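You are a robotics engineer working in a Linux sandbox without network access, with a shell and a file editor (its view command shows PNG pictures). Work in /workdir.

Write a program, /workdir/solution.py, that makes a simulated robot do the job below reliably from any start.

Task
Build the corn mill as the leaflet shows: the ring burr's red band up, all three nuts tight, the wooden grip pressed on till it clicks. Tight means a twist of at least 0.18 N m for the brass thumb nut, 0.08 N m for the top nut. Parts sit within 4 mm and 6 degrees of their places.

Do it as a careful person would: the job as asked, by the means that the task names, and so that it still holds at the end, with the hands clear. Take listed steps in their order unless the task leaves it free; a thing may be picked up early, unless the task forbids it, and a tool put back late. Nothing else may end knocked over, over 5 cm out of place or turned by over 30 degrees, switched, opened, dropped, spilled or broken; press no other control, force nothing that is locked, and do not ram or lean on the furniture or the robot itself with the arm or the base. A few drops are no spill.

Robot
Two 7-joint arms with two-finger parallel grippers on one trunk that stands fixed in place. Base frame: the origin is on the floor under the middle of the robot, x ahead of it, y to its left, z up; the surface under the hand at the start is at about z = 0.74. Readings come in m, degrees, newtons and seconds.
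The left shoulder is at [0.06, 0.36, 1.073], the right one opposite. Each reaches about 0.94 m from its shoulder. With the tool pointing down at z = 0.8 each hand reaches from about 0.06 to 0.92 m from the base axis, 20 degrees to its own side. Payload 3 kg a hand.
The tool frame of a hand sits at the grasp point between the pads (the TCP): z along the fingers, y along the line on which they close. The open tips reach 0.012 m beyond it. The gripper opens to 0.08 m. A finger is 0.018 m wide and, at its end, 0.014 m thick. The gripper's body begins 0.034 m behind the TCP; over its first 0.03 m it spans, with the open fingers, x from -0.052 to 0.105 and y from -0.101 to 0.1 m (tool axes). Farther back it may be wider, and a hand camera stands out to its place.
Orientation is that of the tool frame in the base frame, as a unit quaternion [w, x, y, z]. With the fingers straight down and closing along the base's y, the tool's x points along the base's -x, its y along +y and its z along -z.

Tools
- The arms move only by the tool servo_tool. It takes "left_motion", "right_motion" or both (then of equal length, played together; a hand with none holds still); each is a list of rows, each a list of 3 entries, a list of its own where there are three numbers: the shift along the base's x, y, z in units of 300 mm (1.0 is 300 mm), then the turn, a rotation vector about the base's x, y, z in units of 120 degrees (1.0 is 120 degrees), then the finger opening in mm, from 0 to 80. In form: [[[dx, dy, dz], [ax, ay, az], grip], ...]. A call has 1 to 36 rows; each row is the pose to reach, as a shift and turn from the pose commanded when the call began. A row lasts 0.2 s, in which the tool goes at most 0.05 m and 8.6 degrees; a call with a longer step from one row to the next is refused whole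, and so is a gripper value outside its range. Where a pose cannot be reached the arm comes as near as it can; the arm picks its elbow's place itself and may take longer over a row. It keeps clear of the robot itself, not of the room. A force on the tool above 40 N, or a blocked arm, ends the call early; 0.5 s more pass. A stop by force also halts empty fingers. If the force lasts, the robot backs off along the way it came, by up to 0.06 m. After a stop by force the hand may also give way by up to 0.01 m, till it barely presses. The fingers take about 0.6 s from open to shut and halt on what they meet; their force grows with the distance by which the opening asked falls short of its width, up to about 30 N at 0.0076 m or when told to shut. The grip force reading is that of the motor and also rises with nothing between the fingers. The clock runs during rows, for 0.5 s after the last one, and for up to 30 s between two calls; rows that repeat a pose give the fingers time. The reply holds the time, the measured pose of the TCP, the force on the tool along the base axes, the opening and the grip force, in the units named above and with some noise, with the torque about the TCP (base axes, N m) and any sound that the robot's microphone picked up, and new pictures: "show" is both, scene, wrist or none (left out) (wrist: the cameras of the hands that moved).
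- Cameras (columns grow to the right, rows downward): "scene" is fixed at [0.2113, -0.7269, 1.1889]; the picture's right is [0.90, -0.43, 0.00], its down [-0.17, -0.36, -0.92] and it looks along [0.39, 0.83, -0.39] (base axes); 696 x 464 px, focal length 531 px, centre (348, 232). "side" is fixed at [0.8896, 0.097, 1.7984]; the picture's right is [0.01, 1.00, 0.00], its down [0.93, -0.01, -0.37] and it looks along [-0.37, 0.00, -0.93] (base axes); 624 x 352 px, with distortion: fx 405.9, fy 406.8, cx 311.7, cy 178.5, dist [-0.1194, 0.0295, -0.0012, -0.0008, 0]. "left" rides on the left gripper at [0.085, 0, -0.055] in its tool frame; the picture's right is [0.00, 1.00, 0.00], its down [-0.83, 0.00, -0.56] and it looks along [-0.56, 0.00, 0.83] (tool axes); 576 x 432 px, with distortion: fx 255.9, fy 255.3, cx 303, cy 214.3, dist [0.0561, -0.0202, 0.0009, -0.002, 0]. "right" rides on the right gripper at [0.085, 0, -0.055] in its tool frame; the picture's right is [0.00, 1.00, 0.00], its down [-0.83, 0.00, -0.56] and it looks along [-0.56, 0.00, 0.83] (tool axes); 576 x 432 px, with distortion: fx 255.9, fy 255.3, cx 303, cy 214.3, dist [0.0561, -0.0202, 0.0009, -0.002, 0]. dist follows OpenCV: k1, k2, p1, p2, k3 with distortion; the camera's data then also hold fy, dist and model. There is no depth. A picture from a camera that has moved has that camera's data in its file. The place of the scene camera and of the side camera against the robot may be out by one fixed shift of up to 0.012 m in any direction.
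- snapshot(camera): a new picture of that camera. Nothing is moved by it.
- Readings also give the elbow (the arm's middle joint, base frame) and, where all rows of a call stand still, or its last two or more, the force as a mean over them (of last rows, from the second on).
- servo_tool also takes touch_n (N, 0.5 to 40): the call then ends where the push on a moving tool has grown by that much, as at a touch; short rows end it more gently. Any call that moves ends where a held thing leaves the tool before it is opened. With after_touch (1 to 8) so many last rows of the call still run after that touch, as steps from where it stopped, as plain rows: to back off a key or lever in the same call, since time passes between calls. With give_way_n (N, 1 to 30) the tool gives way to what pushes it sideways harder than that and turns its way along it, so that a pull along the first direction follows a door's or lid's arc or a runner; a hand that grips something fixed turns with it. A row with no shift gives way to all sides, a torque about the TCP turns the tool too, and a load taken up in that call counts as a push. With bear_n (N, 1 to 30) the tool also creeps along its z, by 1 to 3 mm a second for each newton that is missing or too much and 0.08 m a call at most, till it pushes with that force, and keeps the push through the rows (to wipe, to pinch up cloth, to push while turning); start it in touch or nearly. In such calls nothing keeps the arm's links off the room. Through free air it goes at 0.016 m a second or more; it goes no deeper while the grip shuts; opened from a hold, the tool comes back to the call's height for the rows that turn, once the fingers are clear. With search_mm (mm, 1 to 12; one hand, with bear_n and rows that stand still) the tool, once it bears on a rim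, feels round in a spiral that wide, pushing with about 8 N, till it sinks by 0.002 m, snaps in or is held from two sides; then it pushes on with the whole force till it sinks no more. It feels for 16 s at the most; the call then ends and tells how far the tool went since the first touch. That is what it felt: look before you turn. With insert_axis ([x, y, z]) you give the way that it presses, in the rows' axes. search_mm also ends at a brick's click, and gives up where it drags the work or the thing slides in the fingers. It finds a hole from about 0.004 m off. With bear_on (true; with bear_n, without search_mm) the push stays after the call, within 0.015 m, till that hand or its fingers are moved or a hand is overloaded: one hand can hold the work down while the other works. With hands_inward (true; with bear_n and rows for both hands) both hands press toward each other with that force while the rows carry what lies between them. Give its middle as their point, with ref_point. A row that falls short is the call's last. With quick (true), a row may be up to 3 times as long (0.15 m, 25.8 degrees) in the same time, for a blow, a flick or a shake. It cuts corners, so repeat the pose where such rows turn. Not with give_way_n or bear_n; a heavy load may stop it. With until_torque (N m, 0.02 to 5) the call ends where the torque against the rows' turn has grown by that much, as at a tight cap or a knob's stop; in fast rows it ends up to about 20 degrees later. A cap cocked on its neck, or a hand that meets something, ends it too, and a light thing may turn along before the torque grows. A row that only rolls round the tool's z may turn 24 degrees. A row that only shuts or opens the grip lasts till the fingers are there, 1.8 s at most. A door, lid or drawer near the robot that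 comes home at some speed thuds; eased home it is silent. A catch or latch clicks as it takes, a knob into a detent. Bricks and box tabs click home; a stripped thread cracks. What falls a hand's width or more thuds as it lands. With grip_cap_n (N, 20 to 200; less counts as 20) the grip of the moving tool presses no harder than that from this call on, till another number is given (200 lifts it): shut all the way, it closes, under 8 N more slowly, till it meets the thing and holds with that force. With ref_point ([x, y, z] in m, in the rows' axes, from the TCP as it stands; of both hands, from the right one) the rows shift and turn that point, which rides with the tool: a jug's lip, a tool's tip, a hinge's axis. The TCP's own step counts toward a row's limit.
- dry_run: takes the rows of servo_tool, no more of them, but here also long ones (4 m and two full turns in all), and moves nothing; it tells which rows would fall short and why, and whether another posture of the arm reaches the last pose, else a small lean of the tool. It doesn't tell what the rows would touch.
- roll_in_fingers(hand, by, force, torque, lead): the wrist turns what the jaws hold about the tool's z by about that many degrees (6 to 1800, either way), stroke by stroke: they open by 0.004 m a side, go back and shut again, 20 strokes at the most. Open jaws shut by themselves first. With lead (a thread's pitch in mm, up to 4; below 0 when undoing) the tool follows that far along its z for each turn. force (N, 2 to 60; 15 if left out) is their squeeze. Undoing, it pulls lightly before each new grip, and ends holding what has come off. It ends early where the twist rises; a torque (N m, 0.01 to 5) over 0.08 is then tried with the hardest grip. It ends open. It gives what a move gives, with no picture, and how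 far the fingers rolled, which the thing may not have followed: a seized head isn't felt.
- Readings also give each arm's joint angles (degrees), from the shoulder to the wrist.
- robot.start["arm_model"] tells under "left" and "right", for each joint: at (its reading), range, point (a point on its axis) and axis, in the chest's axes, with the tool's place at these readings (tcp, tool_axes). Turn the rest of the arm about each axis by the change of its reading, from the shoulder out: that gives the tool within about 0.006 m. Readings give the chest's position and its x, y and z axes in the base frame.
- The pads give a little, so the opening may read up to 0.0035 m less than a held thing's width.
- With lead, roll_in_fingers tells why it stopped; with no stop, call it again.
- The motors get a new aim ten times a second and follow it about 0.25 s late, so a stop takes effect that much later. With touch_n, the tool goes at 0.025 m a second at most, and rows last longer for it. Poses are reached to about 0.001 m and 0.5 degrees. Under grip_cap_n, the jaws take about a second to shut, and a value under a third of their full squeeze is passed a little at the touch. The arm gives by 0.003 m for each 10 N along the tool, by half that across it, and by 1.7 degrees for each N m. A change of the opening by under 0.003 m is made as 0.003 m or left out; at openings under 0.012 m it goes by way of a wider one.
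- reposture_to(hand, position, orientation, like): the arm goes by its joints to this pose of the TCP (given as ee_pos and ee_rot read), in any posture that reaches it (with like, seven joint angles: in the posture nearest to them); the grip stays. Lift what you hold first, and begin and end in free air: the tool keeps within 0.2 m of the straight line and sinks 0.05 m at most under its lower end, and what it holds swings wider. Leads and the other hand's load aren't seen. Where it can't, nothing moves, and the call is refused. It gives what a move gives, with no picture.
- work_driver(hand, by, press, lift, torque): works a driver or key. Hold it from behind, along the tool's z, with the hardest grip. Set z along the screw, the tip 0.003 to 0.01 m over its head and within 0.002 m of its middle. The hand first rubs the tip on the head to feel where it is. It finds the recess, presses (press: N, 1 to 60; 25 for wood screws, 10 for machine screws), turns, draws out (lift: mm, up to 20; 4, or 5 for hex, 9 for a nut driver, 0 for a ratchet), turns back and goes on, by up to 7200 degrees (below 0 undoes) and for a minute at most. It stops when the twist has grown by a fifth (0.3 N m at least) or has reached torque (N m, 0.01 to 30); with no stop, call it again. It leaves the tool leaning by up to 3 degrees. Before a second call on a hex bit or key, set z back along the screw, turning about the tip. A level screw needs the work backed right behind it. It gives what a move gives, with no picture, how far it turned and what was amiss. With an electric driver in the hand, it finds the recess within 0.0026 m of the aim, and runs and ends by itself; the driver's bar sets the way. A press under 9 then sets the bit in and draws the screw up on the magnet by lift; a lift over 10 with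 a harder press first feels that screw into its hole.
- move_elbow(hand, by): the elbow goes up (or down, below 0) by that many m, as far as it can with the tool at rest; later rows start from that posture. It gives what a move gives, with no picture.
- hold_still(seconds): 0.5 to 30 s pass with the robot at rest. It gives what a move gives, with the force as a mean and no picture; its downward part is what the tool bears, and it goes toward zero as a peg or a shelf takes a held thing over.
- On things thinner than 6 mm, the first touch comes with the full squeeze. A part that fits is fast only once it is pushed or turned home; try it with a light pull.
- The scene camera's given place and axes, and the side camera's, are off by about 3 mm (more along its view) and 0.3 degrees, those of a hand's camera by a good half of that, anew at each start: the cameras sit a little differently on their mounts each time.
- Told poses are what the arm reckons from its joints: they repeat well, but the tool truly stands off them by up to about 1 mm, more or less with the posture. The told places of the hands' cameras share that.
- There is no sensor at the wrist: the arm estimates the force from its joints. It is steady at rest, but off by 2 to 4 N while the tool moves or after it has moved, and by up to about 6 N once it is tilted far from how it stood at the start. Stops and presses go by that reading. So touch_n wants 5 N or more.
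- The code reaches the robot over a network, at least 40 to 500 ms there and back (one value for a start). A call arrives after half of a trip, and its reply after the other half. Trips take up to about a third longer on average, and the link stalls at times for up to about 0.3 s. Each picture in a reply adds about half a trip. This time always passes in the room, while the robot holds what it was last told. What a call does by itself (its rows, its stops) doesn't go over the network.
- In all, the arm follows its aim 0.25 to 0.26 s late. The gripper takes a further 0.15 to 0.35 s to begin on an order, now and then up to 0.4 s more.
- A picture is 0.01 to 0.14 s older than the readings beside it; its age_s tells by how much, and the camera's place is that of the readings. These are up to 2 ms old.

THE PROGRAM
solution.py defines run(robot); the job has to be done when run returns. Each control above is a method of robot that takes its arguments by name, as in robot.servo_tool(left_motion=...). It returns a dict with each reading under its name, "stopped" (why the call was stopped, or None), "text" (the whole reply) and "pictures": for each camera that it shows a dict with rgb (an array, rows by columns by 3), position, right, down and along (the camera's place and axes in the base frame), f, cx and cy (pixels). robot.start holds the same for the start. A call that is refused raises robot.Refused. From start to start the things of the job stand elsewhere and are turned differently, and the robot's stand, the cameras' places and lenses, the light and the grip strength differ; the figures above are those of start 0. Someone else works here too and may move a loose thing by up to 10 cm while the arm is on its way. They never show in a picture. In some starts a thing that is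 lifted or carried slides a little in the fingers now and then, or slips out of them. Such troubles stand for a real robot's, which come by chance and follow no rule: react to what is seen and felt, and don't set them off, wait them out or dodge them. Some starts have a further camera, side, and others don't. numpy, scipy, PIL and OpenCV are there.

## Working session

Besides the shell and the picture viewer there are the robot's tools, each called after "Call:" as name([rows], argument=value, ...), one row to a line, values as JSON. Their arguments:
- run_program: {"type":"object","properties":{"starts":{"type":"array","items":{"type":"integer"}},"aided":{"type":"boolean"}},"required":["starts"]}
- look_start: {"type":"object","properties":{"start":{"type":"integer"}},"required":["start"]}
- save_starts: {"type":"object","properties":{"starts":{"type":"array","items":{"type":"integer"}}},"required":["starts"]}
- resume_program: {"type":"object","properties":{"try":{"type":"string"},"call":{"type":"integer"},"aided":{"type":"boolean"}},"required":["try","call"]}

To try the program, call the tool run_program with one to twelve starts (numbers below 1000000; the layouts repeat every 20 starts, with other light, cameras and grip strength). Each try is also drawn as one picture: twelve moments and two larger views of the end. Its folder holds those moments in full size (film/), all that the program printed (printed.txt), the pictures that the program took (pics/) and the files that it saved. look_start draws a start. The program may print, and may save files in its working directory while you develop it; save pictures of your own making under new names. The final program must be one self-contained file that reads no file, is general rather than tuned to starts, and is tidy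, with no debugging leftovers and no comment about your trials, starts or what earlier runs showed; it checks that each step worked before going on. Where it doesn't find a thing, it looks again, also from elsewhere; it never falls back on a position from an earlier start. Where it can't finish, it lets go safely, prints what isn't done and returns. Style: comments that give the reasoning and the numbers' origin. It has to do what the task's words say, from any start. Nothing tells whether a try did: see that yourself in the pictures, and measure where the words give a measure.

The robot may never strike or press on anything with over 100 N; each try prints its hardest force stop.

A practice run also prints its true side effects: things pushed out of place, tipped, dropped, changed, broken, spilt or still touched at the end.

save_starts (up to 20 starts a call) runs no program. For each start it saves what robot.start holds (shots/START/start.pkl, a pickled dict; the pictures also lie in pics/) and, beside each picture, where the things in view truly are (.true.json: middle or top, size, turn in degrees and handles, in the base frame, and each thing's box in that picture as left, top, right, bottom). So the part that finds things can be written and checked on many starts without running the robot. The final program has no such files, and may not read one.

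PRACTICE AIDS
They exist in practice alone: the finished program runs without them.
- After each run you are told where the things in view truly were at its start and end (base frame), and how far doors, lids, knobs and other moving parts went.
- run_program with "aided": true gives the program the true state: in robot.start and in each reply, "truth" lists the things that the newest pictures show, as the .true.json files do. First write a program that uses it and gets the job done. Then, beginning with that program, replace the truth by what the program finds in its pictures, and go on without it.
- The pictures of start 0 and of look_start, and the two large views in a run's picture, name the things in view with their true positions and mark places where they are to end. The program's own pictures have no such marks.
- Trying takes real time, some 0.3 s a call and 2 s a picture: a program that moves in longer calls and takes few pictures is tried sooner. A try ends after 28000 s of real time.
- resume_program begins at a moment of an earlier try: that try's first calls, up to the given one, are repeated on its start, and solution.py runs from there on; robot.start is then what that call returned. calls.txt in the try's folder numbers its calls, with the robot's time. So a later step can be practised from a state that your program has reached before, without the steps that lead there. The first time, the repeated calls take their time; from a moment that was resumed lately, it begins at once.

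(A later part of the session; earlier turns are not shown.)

View /workdir/v/a.png

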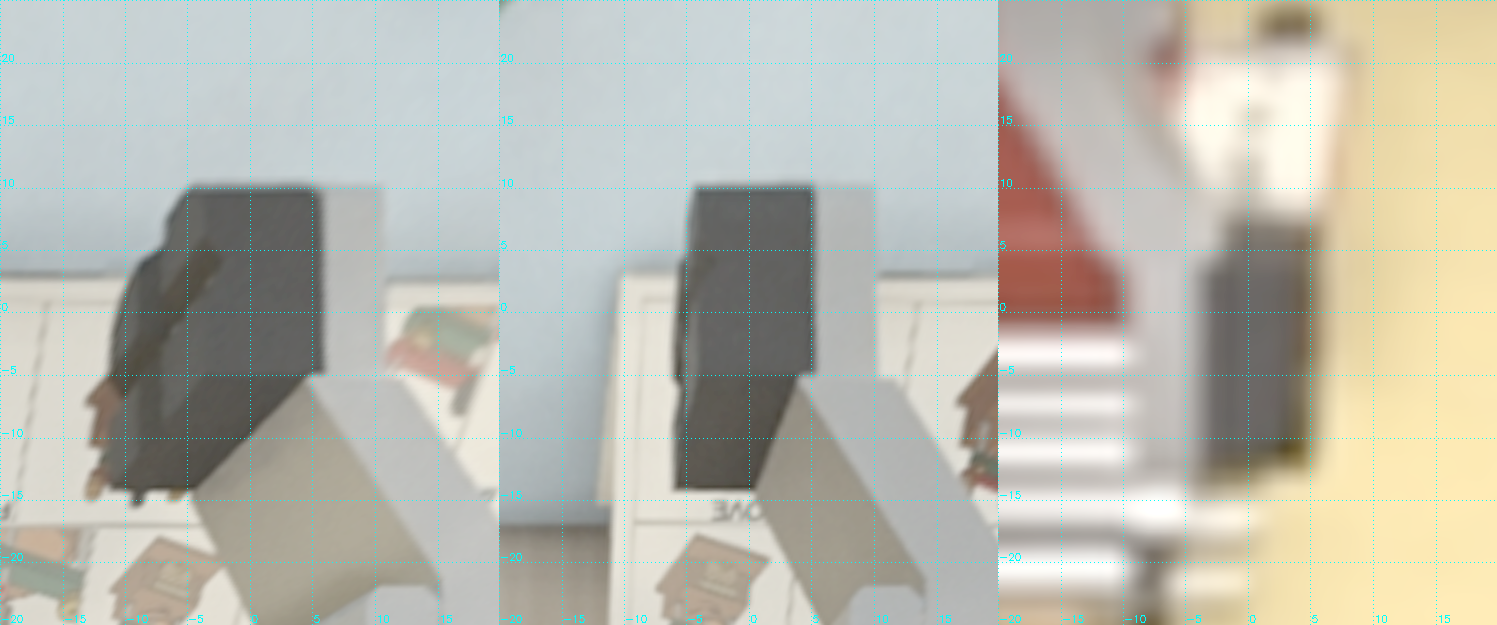

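```bash
cd /workdir; ls; ls src dev runs; cat src/a_geometry.py src/b_shapes.py
```

```text
all_true.txt
dev
pics
runs
shots
solution.py
src
start0
v
dev:
base.py
cam.py
exp.py
kin.py
mont.py
pad.py
t1.py
t2.py
t3.py
t4.py
t5.py
t6.py

runs:
002_start16
003_start4
004_start7
005_start15
006_start15
007_start0
007_start1
007_start10
007_start13
007_start2
007_start3
007_start5
007_start8

src:
a_geometry.py
b_shapes.py
"""Build the corn mill of the leaflet with a two-armed robot."""
import math

import cv2
import numpy as np
from scipy import ndimage
from scipy.spatial.transform import Rotation

MM = 0.001
TABLE = 0.74  # height of the work top
UP = np.array([0.0, 0.0, 1.0])


# ---------------------------------------------------------------- poses (4 x 4 matrices, metres)

def turn(axis, degrees):
    """A pure rotation about one of the axes "x", "y", "z"."""
    pose = np.eye(4)
    pose[:3, :3] = Rotation.from_euler(axis, degrees, degrees=True).as_matrix()
    return pose


def shift(x=0.0, y=0.0, z=0.0):
    """A pure translation, given in mm like all sizes of the parts."""
    pose = np.eye(4)
    pose[:3, 3] = np.array([x, y, z]) * MM
    return pose


def moved(pose, offset):
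    """The pose, shifted along the base's axes."""
    result = pose.copy()
    result[:3, 3] += offset
    return result


def raised(pose, mm):
    return moved(pose, UP * mm * MM)


def on_table(x, y, yaw=0.0):
    return moved(turn("z", yaw), [x, y, TABLE])


def inverse(pose):
    result = np.eye(4)
    result[:3, :3] = pose[:3, :3].T
    result[:3, 3] = -pose[:3, :3].T @ pose[:3, 3]
    return result


def apply(pose, points):
    return points @ pose[:3, :3].T + pose[:3, 3]


def yaw_of(pose):
    return math.degrees(math.atan2(pose[1, 0], pose[0, 0]))


def lean_of(pose):
    """Degrees between the pose's z and the vertical."""
    return math.degrees(math.acos(np.clip(pose[2, 2], -1, 1)))


def wrap(degrees, period=360.0):
    return (degrees + period / 2) % period - period / 2


def rotation_between(start, end):
    """Rotation vector (degrees, base axes) that turns one pose's axes into the other's."""
    return Rotation.from_matrix(end[:3, :3] @ start[:3, :3].T).as_rotvec(degrees=True)


def gap(a, b):
    return float(np.linalg.norm(a[:3, 3] - b[:3, 3]))


def unit(vectors):
    return vectors / np.maximum(np.linalg.norm(vectors, axis=-1, keepdims=True), 1e-12)


def hand_down(yaw=0.0, tilt=0.0):
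    """Fingers down; at yaw 0 the camera is on the robot's side. A positive tilt lifts the camera over the fingers."""
    return turn("z", yaw) @ turn("y", tilt + 180)


# ---------------------------------------------------------------- solids
# Each solid gives its signed distance (for clearances and for what hides what) and its edges as seen from an eye.

def line(start, end, step):
    """Points along a straight edge, with their tangents."""
    start, end = np.asarray(start, float), np.asarray(end, float)
    count = max(1, round(np.linalg.norm(end - start) / step))
    share = (np.arange(count)[:, None] + 0.5) / count
    return np.c_[start + share * (end - start), np.tile(unit(end - start), (count, 1))]


class Box:
    def __init__(self, x, y, z):
        self.low, self.high = np.array([x, y, z], float).T * MM

    def distance(self, points):
        over = np.abs(points - (self.low + self.high) / 2) - (self.high - self.low) / 2
        return np.linalg.norm(np.maximum(over, 0), axis=-1) + np.minimum(over.max(-1), 0)

    def edges(self, eye, step):
        found = []
        for axis in range(3):
            for a in (self.low, self.high):
                for b in (self.low, self.high):
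                    start = self.low.copy()
                    start[(axis + 1) % 3], start[(axis + 2) % 3] = a[(axis + 1) % 3], b[(axis + 2) % 3]
                    end = start.copy()
                    end[axis] = self.high[axis]
                    found.append(line(start, end, step))
        return np.vstack(found)


class Lathe:
    """A turned solid. Its closed profile of (radius, height) points runs up the outside and down the inside."""

    def __init__(self, profile, at=np.eye(4)):
        self.profile = np.array(profile, float) * MM
        self.at, self.back = at, inverse(at)
        reach, bottom, top = self.profile[:, 0].max(), self.profile[:, 1].min(), self.profile[:, 1].max()
        corners = apply(at, np.array([[-reach, -reach, bottom], [reach, reach, top]]))
        self.low, self.high = corners.min(0), corners.max(0)
        sides = np.stack([self.profile, np.roll(self.profile, -1, 0)], 1)
        self.sides = sides[sides[:, :, 0].max(1) > 0]

    def distance(self, points):
        local = apply(self.back, points)
        r, z = np.hypot(local[..., 0], local[..., 1])[..., None], local[..., 2:]
        (r0, z0), (dr, dz) = self.sides[:, 0].T, (self.sides[:, 1] - self.sides[:, 0]).T
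        share = np.clip(((r - r0) * dr + (z - z0) * dz) / (dr * dr + dz * dz), 0, 1)
        nearest = np.sqrt(((r - r0 - share * dr) ** 2 + (z - z0 - share * dz) ** 2).min(-1))
        crossed = ((z0 > z) != (z0 + dz > z)) & (r < r0 + (z - z0) * dr / np.where(dz == 0, 1, dz))
        return np.where(crossed.sum(-1) % 2, -nearest, nearest)

    def edges(self, eye, step):
        eye = apply(self.back, eye)
        found = []
        for r, z in self.profile[self.profile[:, 0] > 0]:
            a = np.linspace(0, 2 * np.pi, max(8, round(2 * np.pi * r / step)), endpoint=False)
            found.append(np.c_[r * np.cos(a), r * np.sin(a), z + 0 * a, -np.sin(a), np.cos(a), 0 * a])
        for (r0, z0), (r1, z1) in self.sides[self.sides[:, 1, 1] - self.sides[:, 0, 1] > 1.5 * MM]:
            # The two lines along which the line of sight grazes this band of the outside.
            cosine = (r0 + (r1 - r0) / (z1 - z0) * (eye[2] - z0)) / max(np.hypot(eye[0], eye[1]), 1e-6)
            for sign in (-1, 1) if abs(cosine) < 1 else ():
                a = math.atan2(eye[1], eye[0]) + sign * math.acos(cosine)
                c, s = math.cos(a), math.sin(a)
                found.append(line([r0 * c, r0 * s, z0], [r1 * c, r1 * s, z1], step))
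        found = np.vstack(found)
        return np.c_[apply(self.at, found[:, :3]), found[:, 3:] @ self.at[:3, :3].T]


class Hexagon:
    """An upright six-sided prism with two flats across x."""

    def __init__(self, across_flats, bottom, top):
        self.half, self.bottom, self.top = across_flats / 2 * MM, bottom * MM, top * MM
        angles = np.radians([0, 60, 120])
        self.normals = np.array([np.cos(angles), np.sin(angles)])

    def distance(self, points):
        sideways = np.abs(points[..., :2] @ self.normals).max(-1) - self.half
        return np.maximum(sideways, np.maximum(self.bottom - points[..., 2], points[..., 2] - self.top))

    def edges(self, eye, step):
        angles = np.radians(np.arange(30, 391, 60))
        corners = np.c_[np.cos(angles), np.sin(angles)] * self.half / math.cos(math.pi / 6)
        return np.vstack([line([*a, z], [*b, z], step / 2)
                          for a, b in zip(corners, corners[1:]) for z in (self.bottom, self.top)])


def rod(radius, bottom, top, at=np.eye(4)):
    return Lathe([(0, bottom), (radius, bottom), (radius, top), (0, top)], at)


class Shape:
    """Solids, less holes, plus solids that stand in the holes."""

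    def __init__(self, solids, holes=(), inserts=()):
        self.solids, self.holes, self.inserts = list(solids), list(holes), list(inserts)
        self.low = np.min([s.low for s in self.solids], 0)
        self.high = np.max([s.high for s in self.solids], 0)
        self.middle = (self.low + self.high) / 2
        self.radius = float(np.linalg.norm(self.high - self.low) / 2)

    def distance(self, points):
        result = np.min([s.distance(points) for s in self.solids], 0)
        for hole in self.holes:
            # The 0.3 mm keep a hole that ends flush with a face from leaving a skin there.
            result = np.maximum(result, 0.3 * MM - hole.distance(points))
        for insert in self.inserts:
            result = np.minimum(result, insert.distance(points))
        return result

    def edges(self, eye, step):
        found = np.vstack([s.edges(eye, step) for s in self.solids + self.holes + self.inserts])
        return found[np.abs(self.distance(found[:, :3])) < 0.4 * MM]

    def hides(self, points, eye):
        """Which points are out of the eye's sight: each ray is walked in steps as long as its way is free."""
        way = unit(eye - points)
        with np.errstate(divide="ignore", invalid="ignore"):
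            a, b = (self.low - points) / way, (self.high - points) / way
        walked = np.maximum(np.nanmax(np.minimum(a, b), 1), 1.2 * MM)
        leaves = np.minimum(np.nanmin(np.maximum(a, b), 1), np.linalg.norm(eye - points, axis=1))
        hidden = np.zeros(len(points), bool)
        for count in range(24):
            going = np.flatnonzero((walked < leaves) & ~hidden)
            if not len(going):
                break
            free = self.distance(points[going] + way[going] * walked[going, None])
            hidden[going] = free < -0.1 * MM
            walked[going] += np.maximum(free, (1 + 0.25 * count) * MM)
        return hidden


# ---------------------------------------------------------------- the kit
# Sizes in mm, measured in close pictures. Each part's origin is at the bottom of its main axis. The body's x runs
# along its two posts and its drawer opening faces -y.

POST = 64  # the posts stand this far from the spindle
BODY = Shape(
    [Box((-88, 88), (-115, 70), (0, 14)), Box((-76, 76), (-58, 58), (14, 85))]
    + [Lathe([(0, 85), (9, 85), (9, 87), (6, 87), (6, 138), (2.7, 138), (2.7, 161), (0, 161)], shift(x))
       for x in (-POST, POST)],
    [Lathe([(0, 47), (22, 47), (22, 67), (27.7, 67), (27.7, 85), (0, 85)]), Box((-31, 31), (-58, 45), (14, 47))],
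    [Lathe([(5.5, 50), (8.5, 50), (8.5, 65), (5.5, 65)])])
DRAWER = Shape(
    [Box((-27.5, 27.5), (0, 98), (0, 30)), Box((-36, 36), (-12, 0), (0, 36)),
     Lathe([(0, 12), (4, 12), (4, 22), (9, 22), (9, 32), (0, 32)], shift(z=18) @ turn("x", 90))],
    [Box((-24.5, 24.5), (3, 95), (3, 30))])
PEG_BLOCK = Shape([Box((-30, 30), (-30, 30), (0, 21))])
SPINDLE = Shape([Lathe([(0, 0), (4, 0), (4, 15), (8, 15), (8, 19), (4, 19), (4, 119), (3.75, 130), (2.7, 130),
                        (2.7, 143), (0, 143)])])
CONE = Shape([Lathe([(0, 0), (17.5, 0), (11, 15), (11, 29), (0, 29)])], [Hexagon(9.8, 0, 29)])
RING = Shape([Lathe([(18, 0), (27, 0), (27, 28), (21, 28)])])
HOPPER = Shape([Lathe([(28, 0), (31, 0), (31, 12), (26, 12), (49, 36), (49, 51), (45.5, 51), (45.5, 37), (21, 12),
                       (21, 10), (28, 10)])])
BRIDGE = Shape([Box((-78, 78), (-11, 11), (0, 12))],
               [rod(5, 0, 12), rod(3.9, 0, 12, shift(-POST)), rod(3.9, 0, 12, shift(POST))])
THUMB_NUT = Shape([Lathe([(3.3, 0), (8, 0), (8, 3), (12.7, 3), (12.7, 15), (3.3, 15)])])
SPACER = Shape([Lathe([(4.8, 0), (9.5, 0), (9.5, 20), (5, 20)])])
CRANK_ARM = 77  # from the crank's hexagon to its peg
CRANK = Shape([rod(12, 0, 10), Box((0, CRANK_ARM), (-7.7, 7.7), (0, 10)), rod(11, 0, 10, shift(CRANK_ARM)),
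               Lathe([(0, 10), (3, 10), (3, 19), (2.2, 22), (0, 22)], shift(CRANK_ARM))], [Hexagon(8, 0, 10)])
TOP_NUT = Shape([Lathe([(3, 0), (12, 0), (12.7, 16), (10.5, 20), (0, 20), (0, 14), (3, 14)])])
GRIP = Shape([Lathe([(3, 0), (9.5, 0), (12, 9), (14, 26), (11, 33), (0, 33), (0, 14), (3, 14)])])
# The leaflet is a board that leans back on a stand; its origin is the middle of its foot edge, its face looks to -y.
LEAFLET_SLOPE = shift() @ turn("x", -25)


# ---------------------------------------------------------------- the hand (tool axes, mm)

def fingers(opening):
    """The two pads and the fingers behind them, for an opening in mm."""
    solids = []
    for side in (-1, 1):
        def across(near, far):
            return sorted([side * (opening / 2 + near), side * (opening / 2 + far)])
        solids += [Box((-9, 9), across(0, 14), (-9, 12)), Box((-9.5, 9.5), across(9, 21), (-19, -9)),
                   Box((-10.5, 10.5), across(14, 27), (-36, -19))]
    return solids
```

```bash
cd /workdir; cat dev/exp.py dev/kin.py dev/cam.py dev/mont.py dev/t1.py
```

```text
import math, pickle, time
import numpy as np, cv2
from scipy.spatial.transform import Rotation as Rot
np.set_printoptions(suppress=True,precision=4,linewidth=200)
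def quat2R(q): return Rot.from_quat([q[1],q[2],q[3],q[0]]).as_matrix()
def Rz(d): return Rot.from_euler('z',d,degrees=True).as_matrix()
def Ry(d): return Rot.from_euler('y',d,degrees=True).as_matrix()
DOWN=np.diag([-1.,1.,-1.])
def down(yaw,tilt=0): return Rz(yaw)@Ry(tilt)@DOWN
NOTE=open('notes.txt','w')
def note(*a): print(*a,file=NOTE,flush=True)
STD=('t:','chest','left_','right_','left joints','right joints')
class Arm:
    def __init__(s,robot,hand):
        s.robot=robot; s.hand=hand; s.last=robot.start; s.g=min(80,s.last[hand+'_gripper_width']*1000)
        if s.rd('gripper_force')>5: s.g=0
    def rd(s,k): return np.array(s.last[s.hand+'_'+k])
    p=property(lambda s:s.rd('ee_pos')); R=property(lambda s:quat2R(s.rd('ee_rot')))
    def got(s,r,tag=''):
        s.last=r
        note(tag,s.hand,'t',r['t'],'p',s.p,'F',s.rd('contact_force'),'T',s.rd('torque'),'w',s.rd('gripper_width'),s.rd('gripper_force'),'q',s.rd('joint angles').round(),[l for l in r['text'].split('\n') if not l.startswith(STD)] or '')
        return r
    def rel(s,d=(0,0,0),rv=(0,0,0),g=None,step=0.04,astep=8,hold=0,**kw):
        d=np.array(d,float); rv=np.array(rv,float); g=s.g if g is None else g
        n=max(1,int(math.ceil(max(np.linalg.norm(d)/step,np.linalg.norm(rv)/astep)))); k=0
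        while k<n:
            m=min(n-k,36-hold)
            rows=[[list(d*(i+1)/n/0.3),list(rv*(i+1)/n/120),float(g)] for i in range(m)]
            rows+= [rows[-1]]*hold; k+=m
            s.got(s.robot.servo_tool(**{s.hand+'_motion':rows},**kw),str(kw or '')); s.g=g
            if s.last['stopped']: break
        return s.last
    def move(s,p=None,R=None,g=None,turn=0,**kw):
        d=np.zeros(3) if p is None else np.array(p)-s.p
        rv=np.zeros(3) if R is None else Rot.from_matrix(R@s.R.T).as_rotvec(degrees=True)
        return s.rel(d,rv,g,**kw)
    def go(s,p,R,g=None,z=1.03):
        if s.p[2]<z-0.005: s.move([s.p[0],s.p[1],z])
        s.move([p[0],p[1],max(z,p[2])],R,g)
        s.move(p,R,step=0.025); s.move(p,R)
    def grip(s,g,**kw): return s.rel(g=g,hold=2,**kw)
    def snap(s,cam=None): 
        r=s.robot.snapshot(camera=cam or s.hand); s.lastsnap=r; return r['pictures'][cam or s.hand]
CAM=np.array([0.085,0,-0.055]); AL=np.array([-0.5623,0,0.827])
def view_pose(tgt,dist,yaw,pitch):
    R=down(yaw,pitch); return np.array(tgt)-R@AL*dist-R@CAM,R
def truth(r):
    T={}
    for t in r['truth']: T.setdefault(t['name'],[]).append(t)
    return T
LOG=[]
def log(tag,arm,cam=None):
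    pic=arm.snap(cam); LOG.append(dict(tag=tag,pic=pic,p=arm.p,q=arm.rd('ee_rot'),w=arm.rd('gripper_width'),hand=arm.hand,truth=arm.lastsnap.get('truth')))
    pickle.dump(LOG,open('log.pkl','wb'))
    return truth(arm.lastsnap) if 'truth' in arm.lastsnap else None
def show(T,*names):
    for n in names:
        for t in T.get(n,[]): note('   TRUTH',{k:v for k,v in t.items() if k not in('box',)})
def V(*a): return np.array(a,float)
class Kinematics:
    def __init__(self, model, chest):
        self.at = np.radians(model["at"])
        self.low, self.high = np.radians(model["range"]).T
        self.point = np.array(model["point"]) + chest
        axis = np.array(model["axis"], float)
        self.axis = axis / np.linalg.norm(axis, axis=1)[:, None]
        self.tool = np.eye(4); self.tool[:3,:3]=Rot.from_matrix(np.array(model["tool_axes"]).T).as_matrix(); self.tool[:3,3]=np.array(model["tcp"]) + chest
    def links(self, q):
        q = np.atleast_2d(q); n=len(q)
        T = np.tile(np.eye(4), (n, 1, 1)); out = []
        for j in range(7):
            step = np.tile(np.eye(4), (n, 1, 1))
            step[:, :3, :3] = Rot.from_rotvec(np.outer(q[:, j] - self.at[j], self.axis[j])).as_matrix()
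            step[:, :3, 3] = self.point[j] - step[:, :3, :3] @ self.point[j]
            T = T @ step; out.append(T)
        return np.stack(out, 1)
    def solve(self, poses, seeds, rounds=60, pull=1.0):
        q = np.array(seeds, float)
        mid, half = (self.high + self.low) / 2, (self.high - self.low) / 2
        for k in range(rounds):
            L = self.links(q); T = L[:, 6] @ self.tool
            err = np.c_[poses[:, :3, 3] - T[:, :3, 3], 0.3 * Rot.from_matrix(poses[:, :3, :3] @ T[:, :3, :3].transpose(0, 2, 1)).as_rotvec()]
            ax = np.einsum("njab,jb->nja", L[:, :, :3, :3], self.axis)
            pt = np.einsum("njab,jb->nja", L[:, :, :3, :3], self.point) + L[:, :, :3, 3]
            J = np.concatenate([np.cross(ax, T[:, None, :3, 3] - pt), 0.3 * ax], 2).transpose(0, 2, 1)
            Jp = J.transpose(0, 2, 1) @ np.linalg.inv(J @ J.transpose(0, 2, 1) + 1e-4 * np.eye(6))
            want = -0.6 * ((q - mid) / half) ** 7; want[:, 2] -= 0.15 * q[:, 2]
            want *= pull * (k < rounds - 6)
            dq = want + np.einsum("nab,nb->na", Jp, err - np.einsum("nab,nb->na", J, want))
            dq /= np.maximum(1, np.abs(dq).max(1) / 0.35)[:, None]
            q = np.clip(q + dq, self.low, self.high)
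        return q, np.linalg.norm(err, axis=1) < 0.001
import numpy as np, cv2
def K(p): return np.array([[p['f'],0,p['cx']],[0,p.get('fy',p['f']),p['cy']],[0,0,1.]])
def RR(p):
    R=np.array([p['right'],p['down'],p['along']],float); u,_,v=np.linalg.svd(R); return u@v
def proj(p,X):
    X=np.atleast_2d(X); c=(X-p['position'])@RR(p).T
    x,y=c[:,0]/c[:,2],c[:,1]/c[:,2]
    k1,k2,p1,p2,k3=p.get('dist',np.zeros(5)); r2=x*x+y*y; k=1+k1*r2+k2*r2**2+k3*r2**3
    return np.c_[p['f']*(x*k+2*p1*x*y+p2*(r2+2*x*x))+p['cx'],p.get('fy',p['f'])*(y*k+p1*(r2+2*y*y)+2*p2*x*y)+p['cy']]
def ray(p,uv):
    n=cv2.undistortPoints(np.array(uv,float).reshape(-1,1,2),K(p),np.array(p.get('dist',np.zeros(5)),float)).reshape(-1,2)
    return np.c_[n,np.ones(len(n))]@RR(p)
def onz(p,uv,z):
    d=ray(p,uv); return p['position']+d*((z-p['position'][2])/d[:,2])[:,None]
def planeview(p,o,ex,ey,w,h,res):
    """o centre, ex image right, ey image up"""
    u,v=np.meshgrid((np.arange(int(w/res))+.5)*res-w/2,h/2-(np.arange(int(h/res))+.5)*res)
    X=np.array(o)+u[...,None]*np.array(ex)+v[...,None]*np.array(ey)
    m=proj(p,X.reshape(-1,3)).reshape(u.shape+(2,)).astype(np.float32)
    return cv2.remap(p['rgb'],m[...,0],m[...,1],cv2.INTER_CUBIC)
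def grid(im,w,h,res,step=0.01,col=(0,255,255)):
    im=im.copy(); H,W=im.shape[:2]
    for k in range(-40,41):
        x=int(round((w/2+k*step)/res)); y=int(round((h/2-k*step)/res))
        if 0<=x<W: im[::4,x]=col; cv2.putText(im,'%d'%round(k*step*1000),(x+1,H-3),0,0.33,col,1)
        if 0<=y<H: im[y,::4]=col; cv2.putText(im,'%d'%round(k*step*1000),(1,y-2),0,0.33,col,1)
    return im
import pickle,sys,cv2,numpy as np
def mont(ims,cols,fn,labels=None):
    h=max(i.shape[0] for i in ims); w=max(i.shape[1] for i in ims)
    out=np.zeros((h*((len(ims)+cols-1)//cols),w*cols,3),np.uint8)
    for k,i in enumerate(ims):
        i=i.copy()
        if labels: cv2.putText(i,str(labels[k]),(3,14),0,0.5,(255,255,0),1)
        out[h*(k//cols):h*(k//cols)+i.shape[0],w*(k%cols):w*(k%cols)+i.shape[1]]=i
    cv2.imwrite(fn,out[...,::-1])
def crop(rgb,cx,cy,r,z,rot=False,gain=1):
    M=np.array([[z,0,-z*(cx-r)+ (z-1)/2],[0,z,-z*(cy-r)+(z-1)/2]],float)
    o=cv2.warpAffine(rgb,M,(int(2*r*z),int(2*r*z)),flags=cv2.INTER_CUBIC)
    o=np.clip(o*float(gain),0,255).astype(np.uint8)
    return cv2.rotate(o,cv2.ROTATE_180) if rot else o
import sys; sys.path.insert(0,'dev')
from mont import *
from cam import *
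d=pickle.load(open('runs/004_start7/log.pkl','rb'))
def side(e,c,w,h,res,g=1.3,st=0.01):
    v=np.array(c)-e['pic']['position']; v[2]=0; v/=np.linalg.norm(v); ex=np.cross(v,[0,0,1])
    im=planeview(e['pic'],c,ex,[0,0,1],w,h,res)
    return grid(np.clip(im*g,0,255).astype(np.uint8),w,h,res,st)
def top(e,c,yaw,w,h,res,g=1.3,st=0.01):
    a=np.radians(yaw); im=planeview(e['pic'],c,[np.cos(a),np.sin(a),0],[-np.sin(a),np.cos(a),0],w,h,res)
    return grid(np.clip(im*g,0,255).astype(np.uint8),w,h,res,st)
if __name__=='__main__':
  ims=[side(d[10],[0.632,0.254,0.75],0.06,0.06,0.00012,st=0.005),top(d[9],[0.632,0.254,0.769],-106,0.06,0.06,0.00012,1.1,st=0.005),
     side(d[13],[0.683,0.414,0.75],0.07,0.07,0.00014,st=0.005),top(d[12],[0.683,0.414,0.768],0,0.07,0.07,0.00014,1.1,st=0.005),
     side(d[16],[0.389,0.402,0.77],0.12,0.12,0.00024),top(d[15],[0.389,0.402,0.791],0,0.12,0.12,0.00024,1.1),
     side(d[20],[0.461,0.219,0.82],0.17,0.17,0.00034),side(d[21],[0.461,0.219,0.87],0.05,0.05,0.0001,st=0.005),top(d[23],[0.461,0.219,0.88],-96,0.05,0.05,0.0001,1,st=0.005)]
  mont(ims,3,'v/a.png')
```

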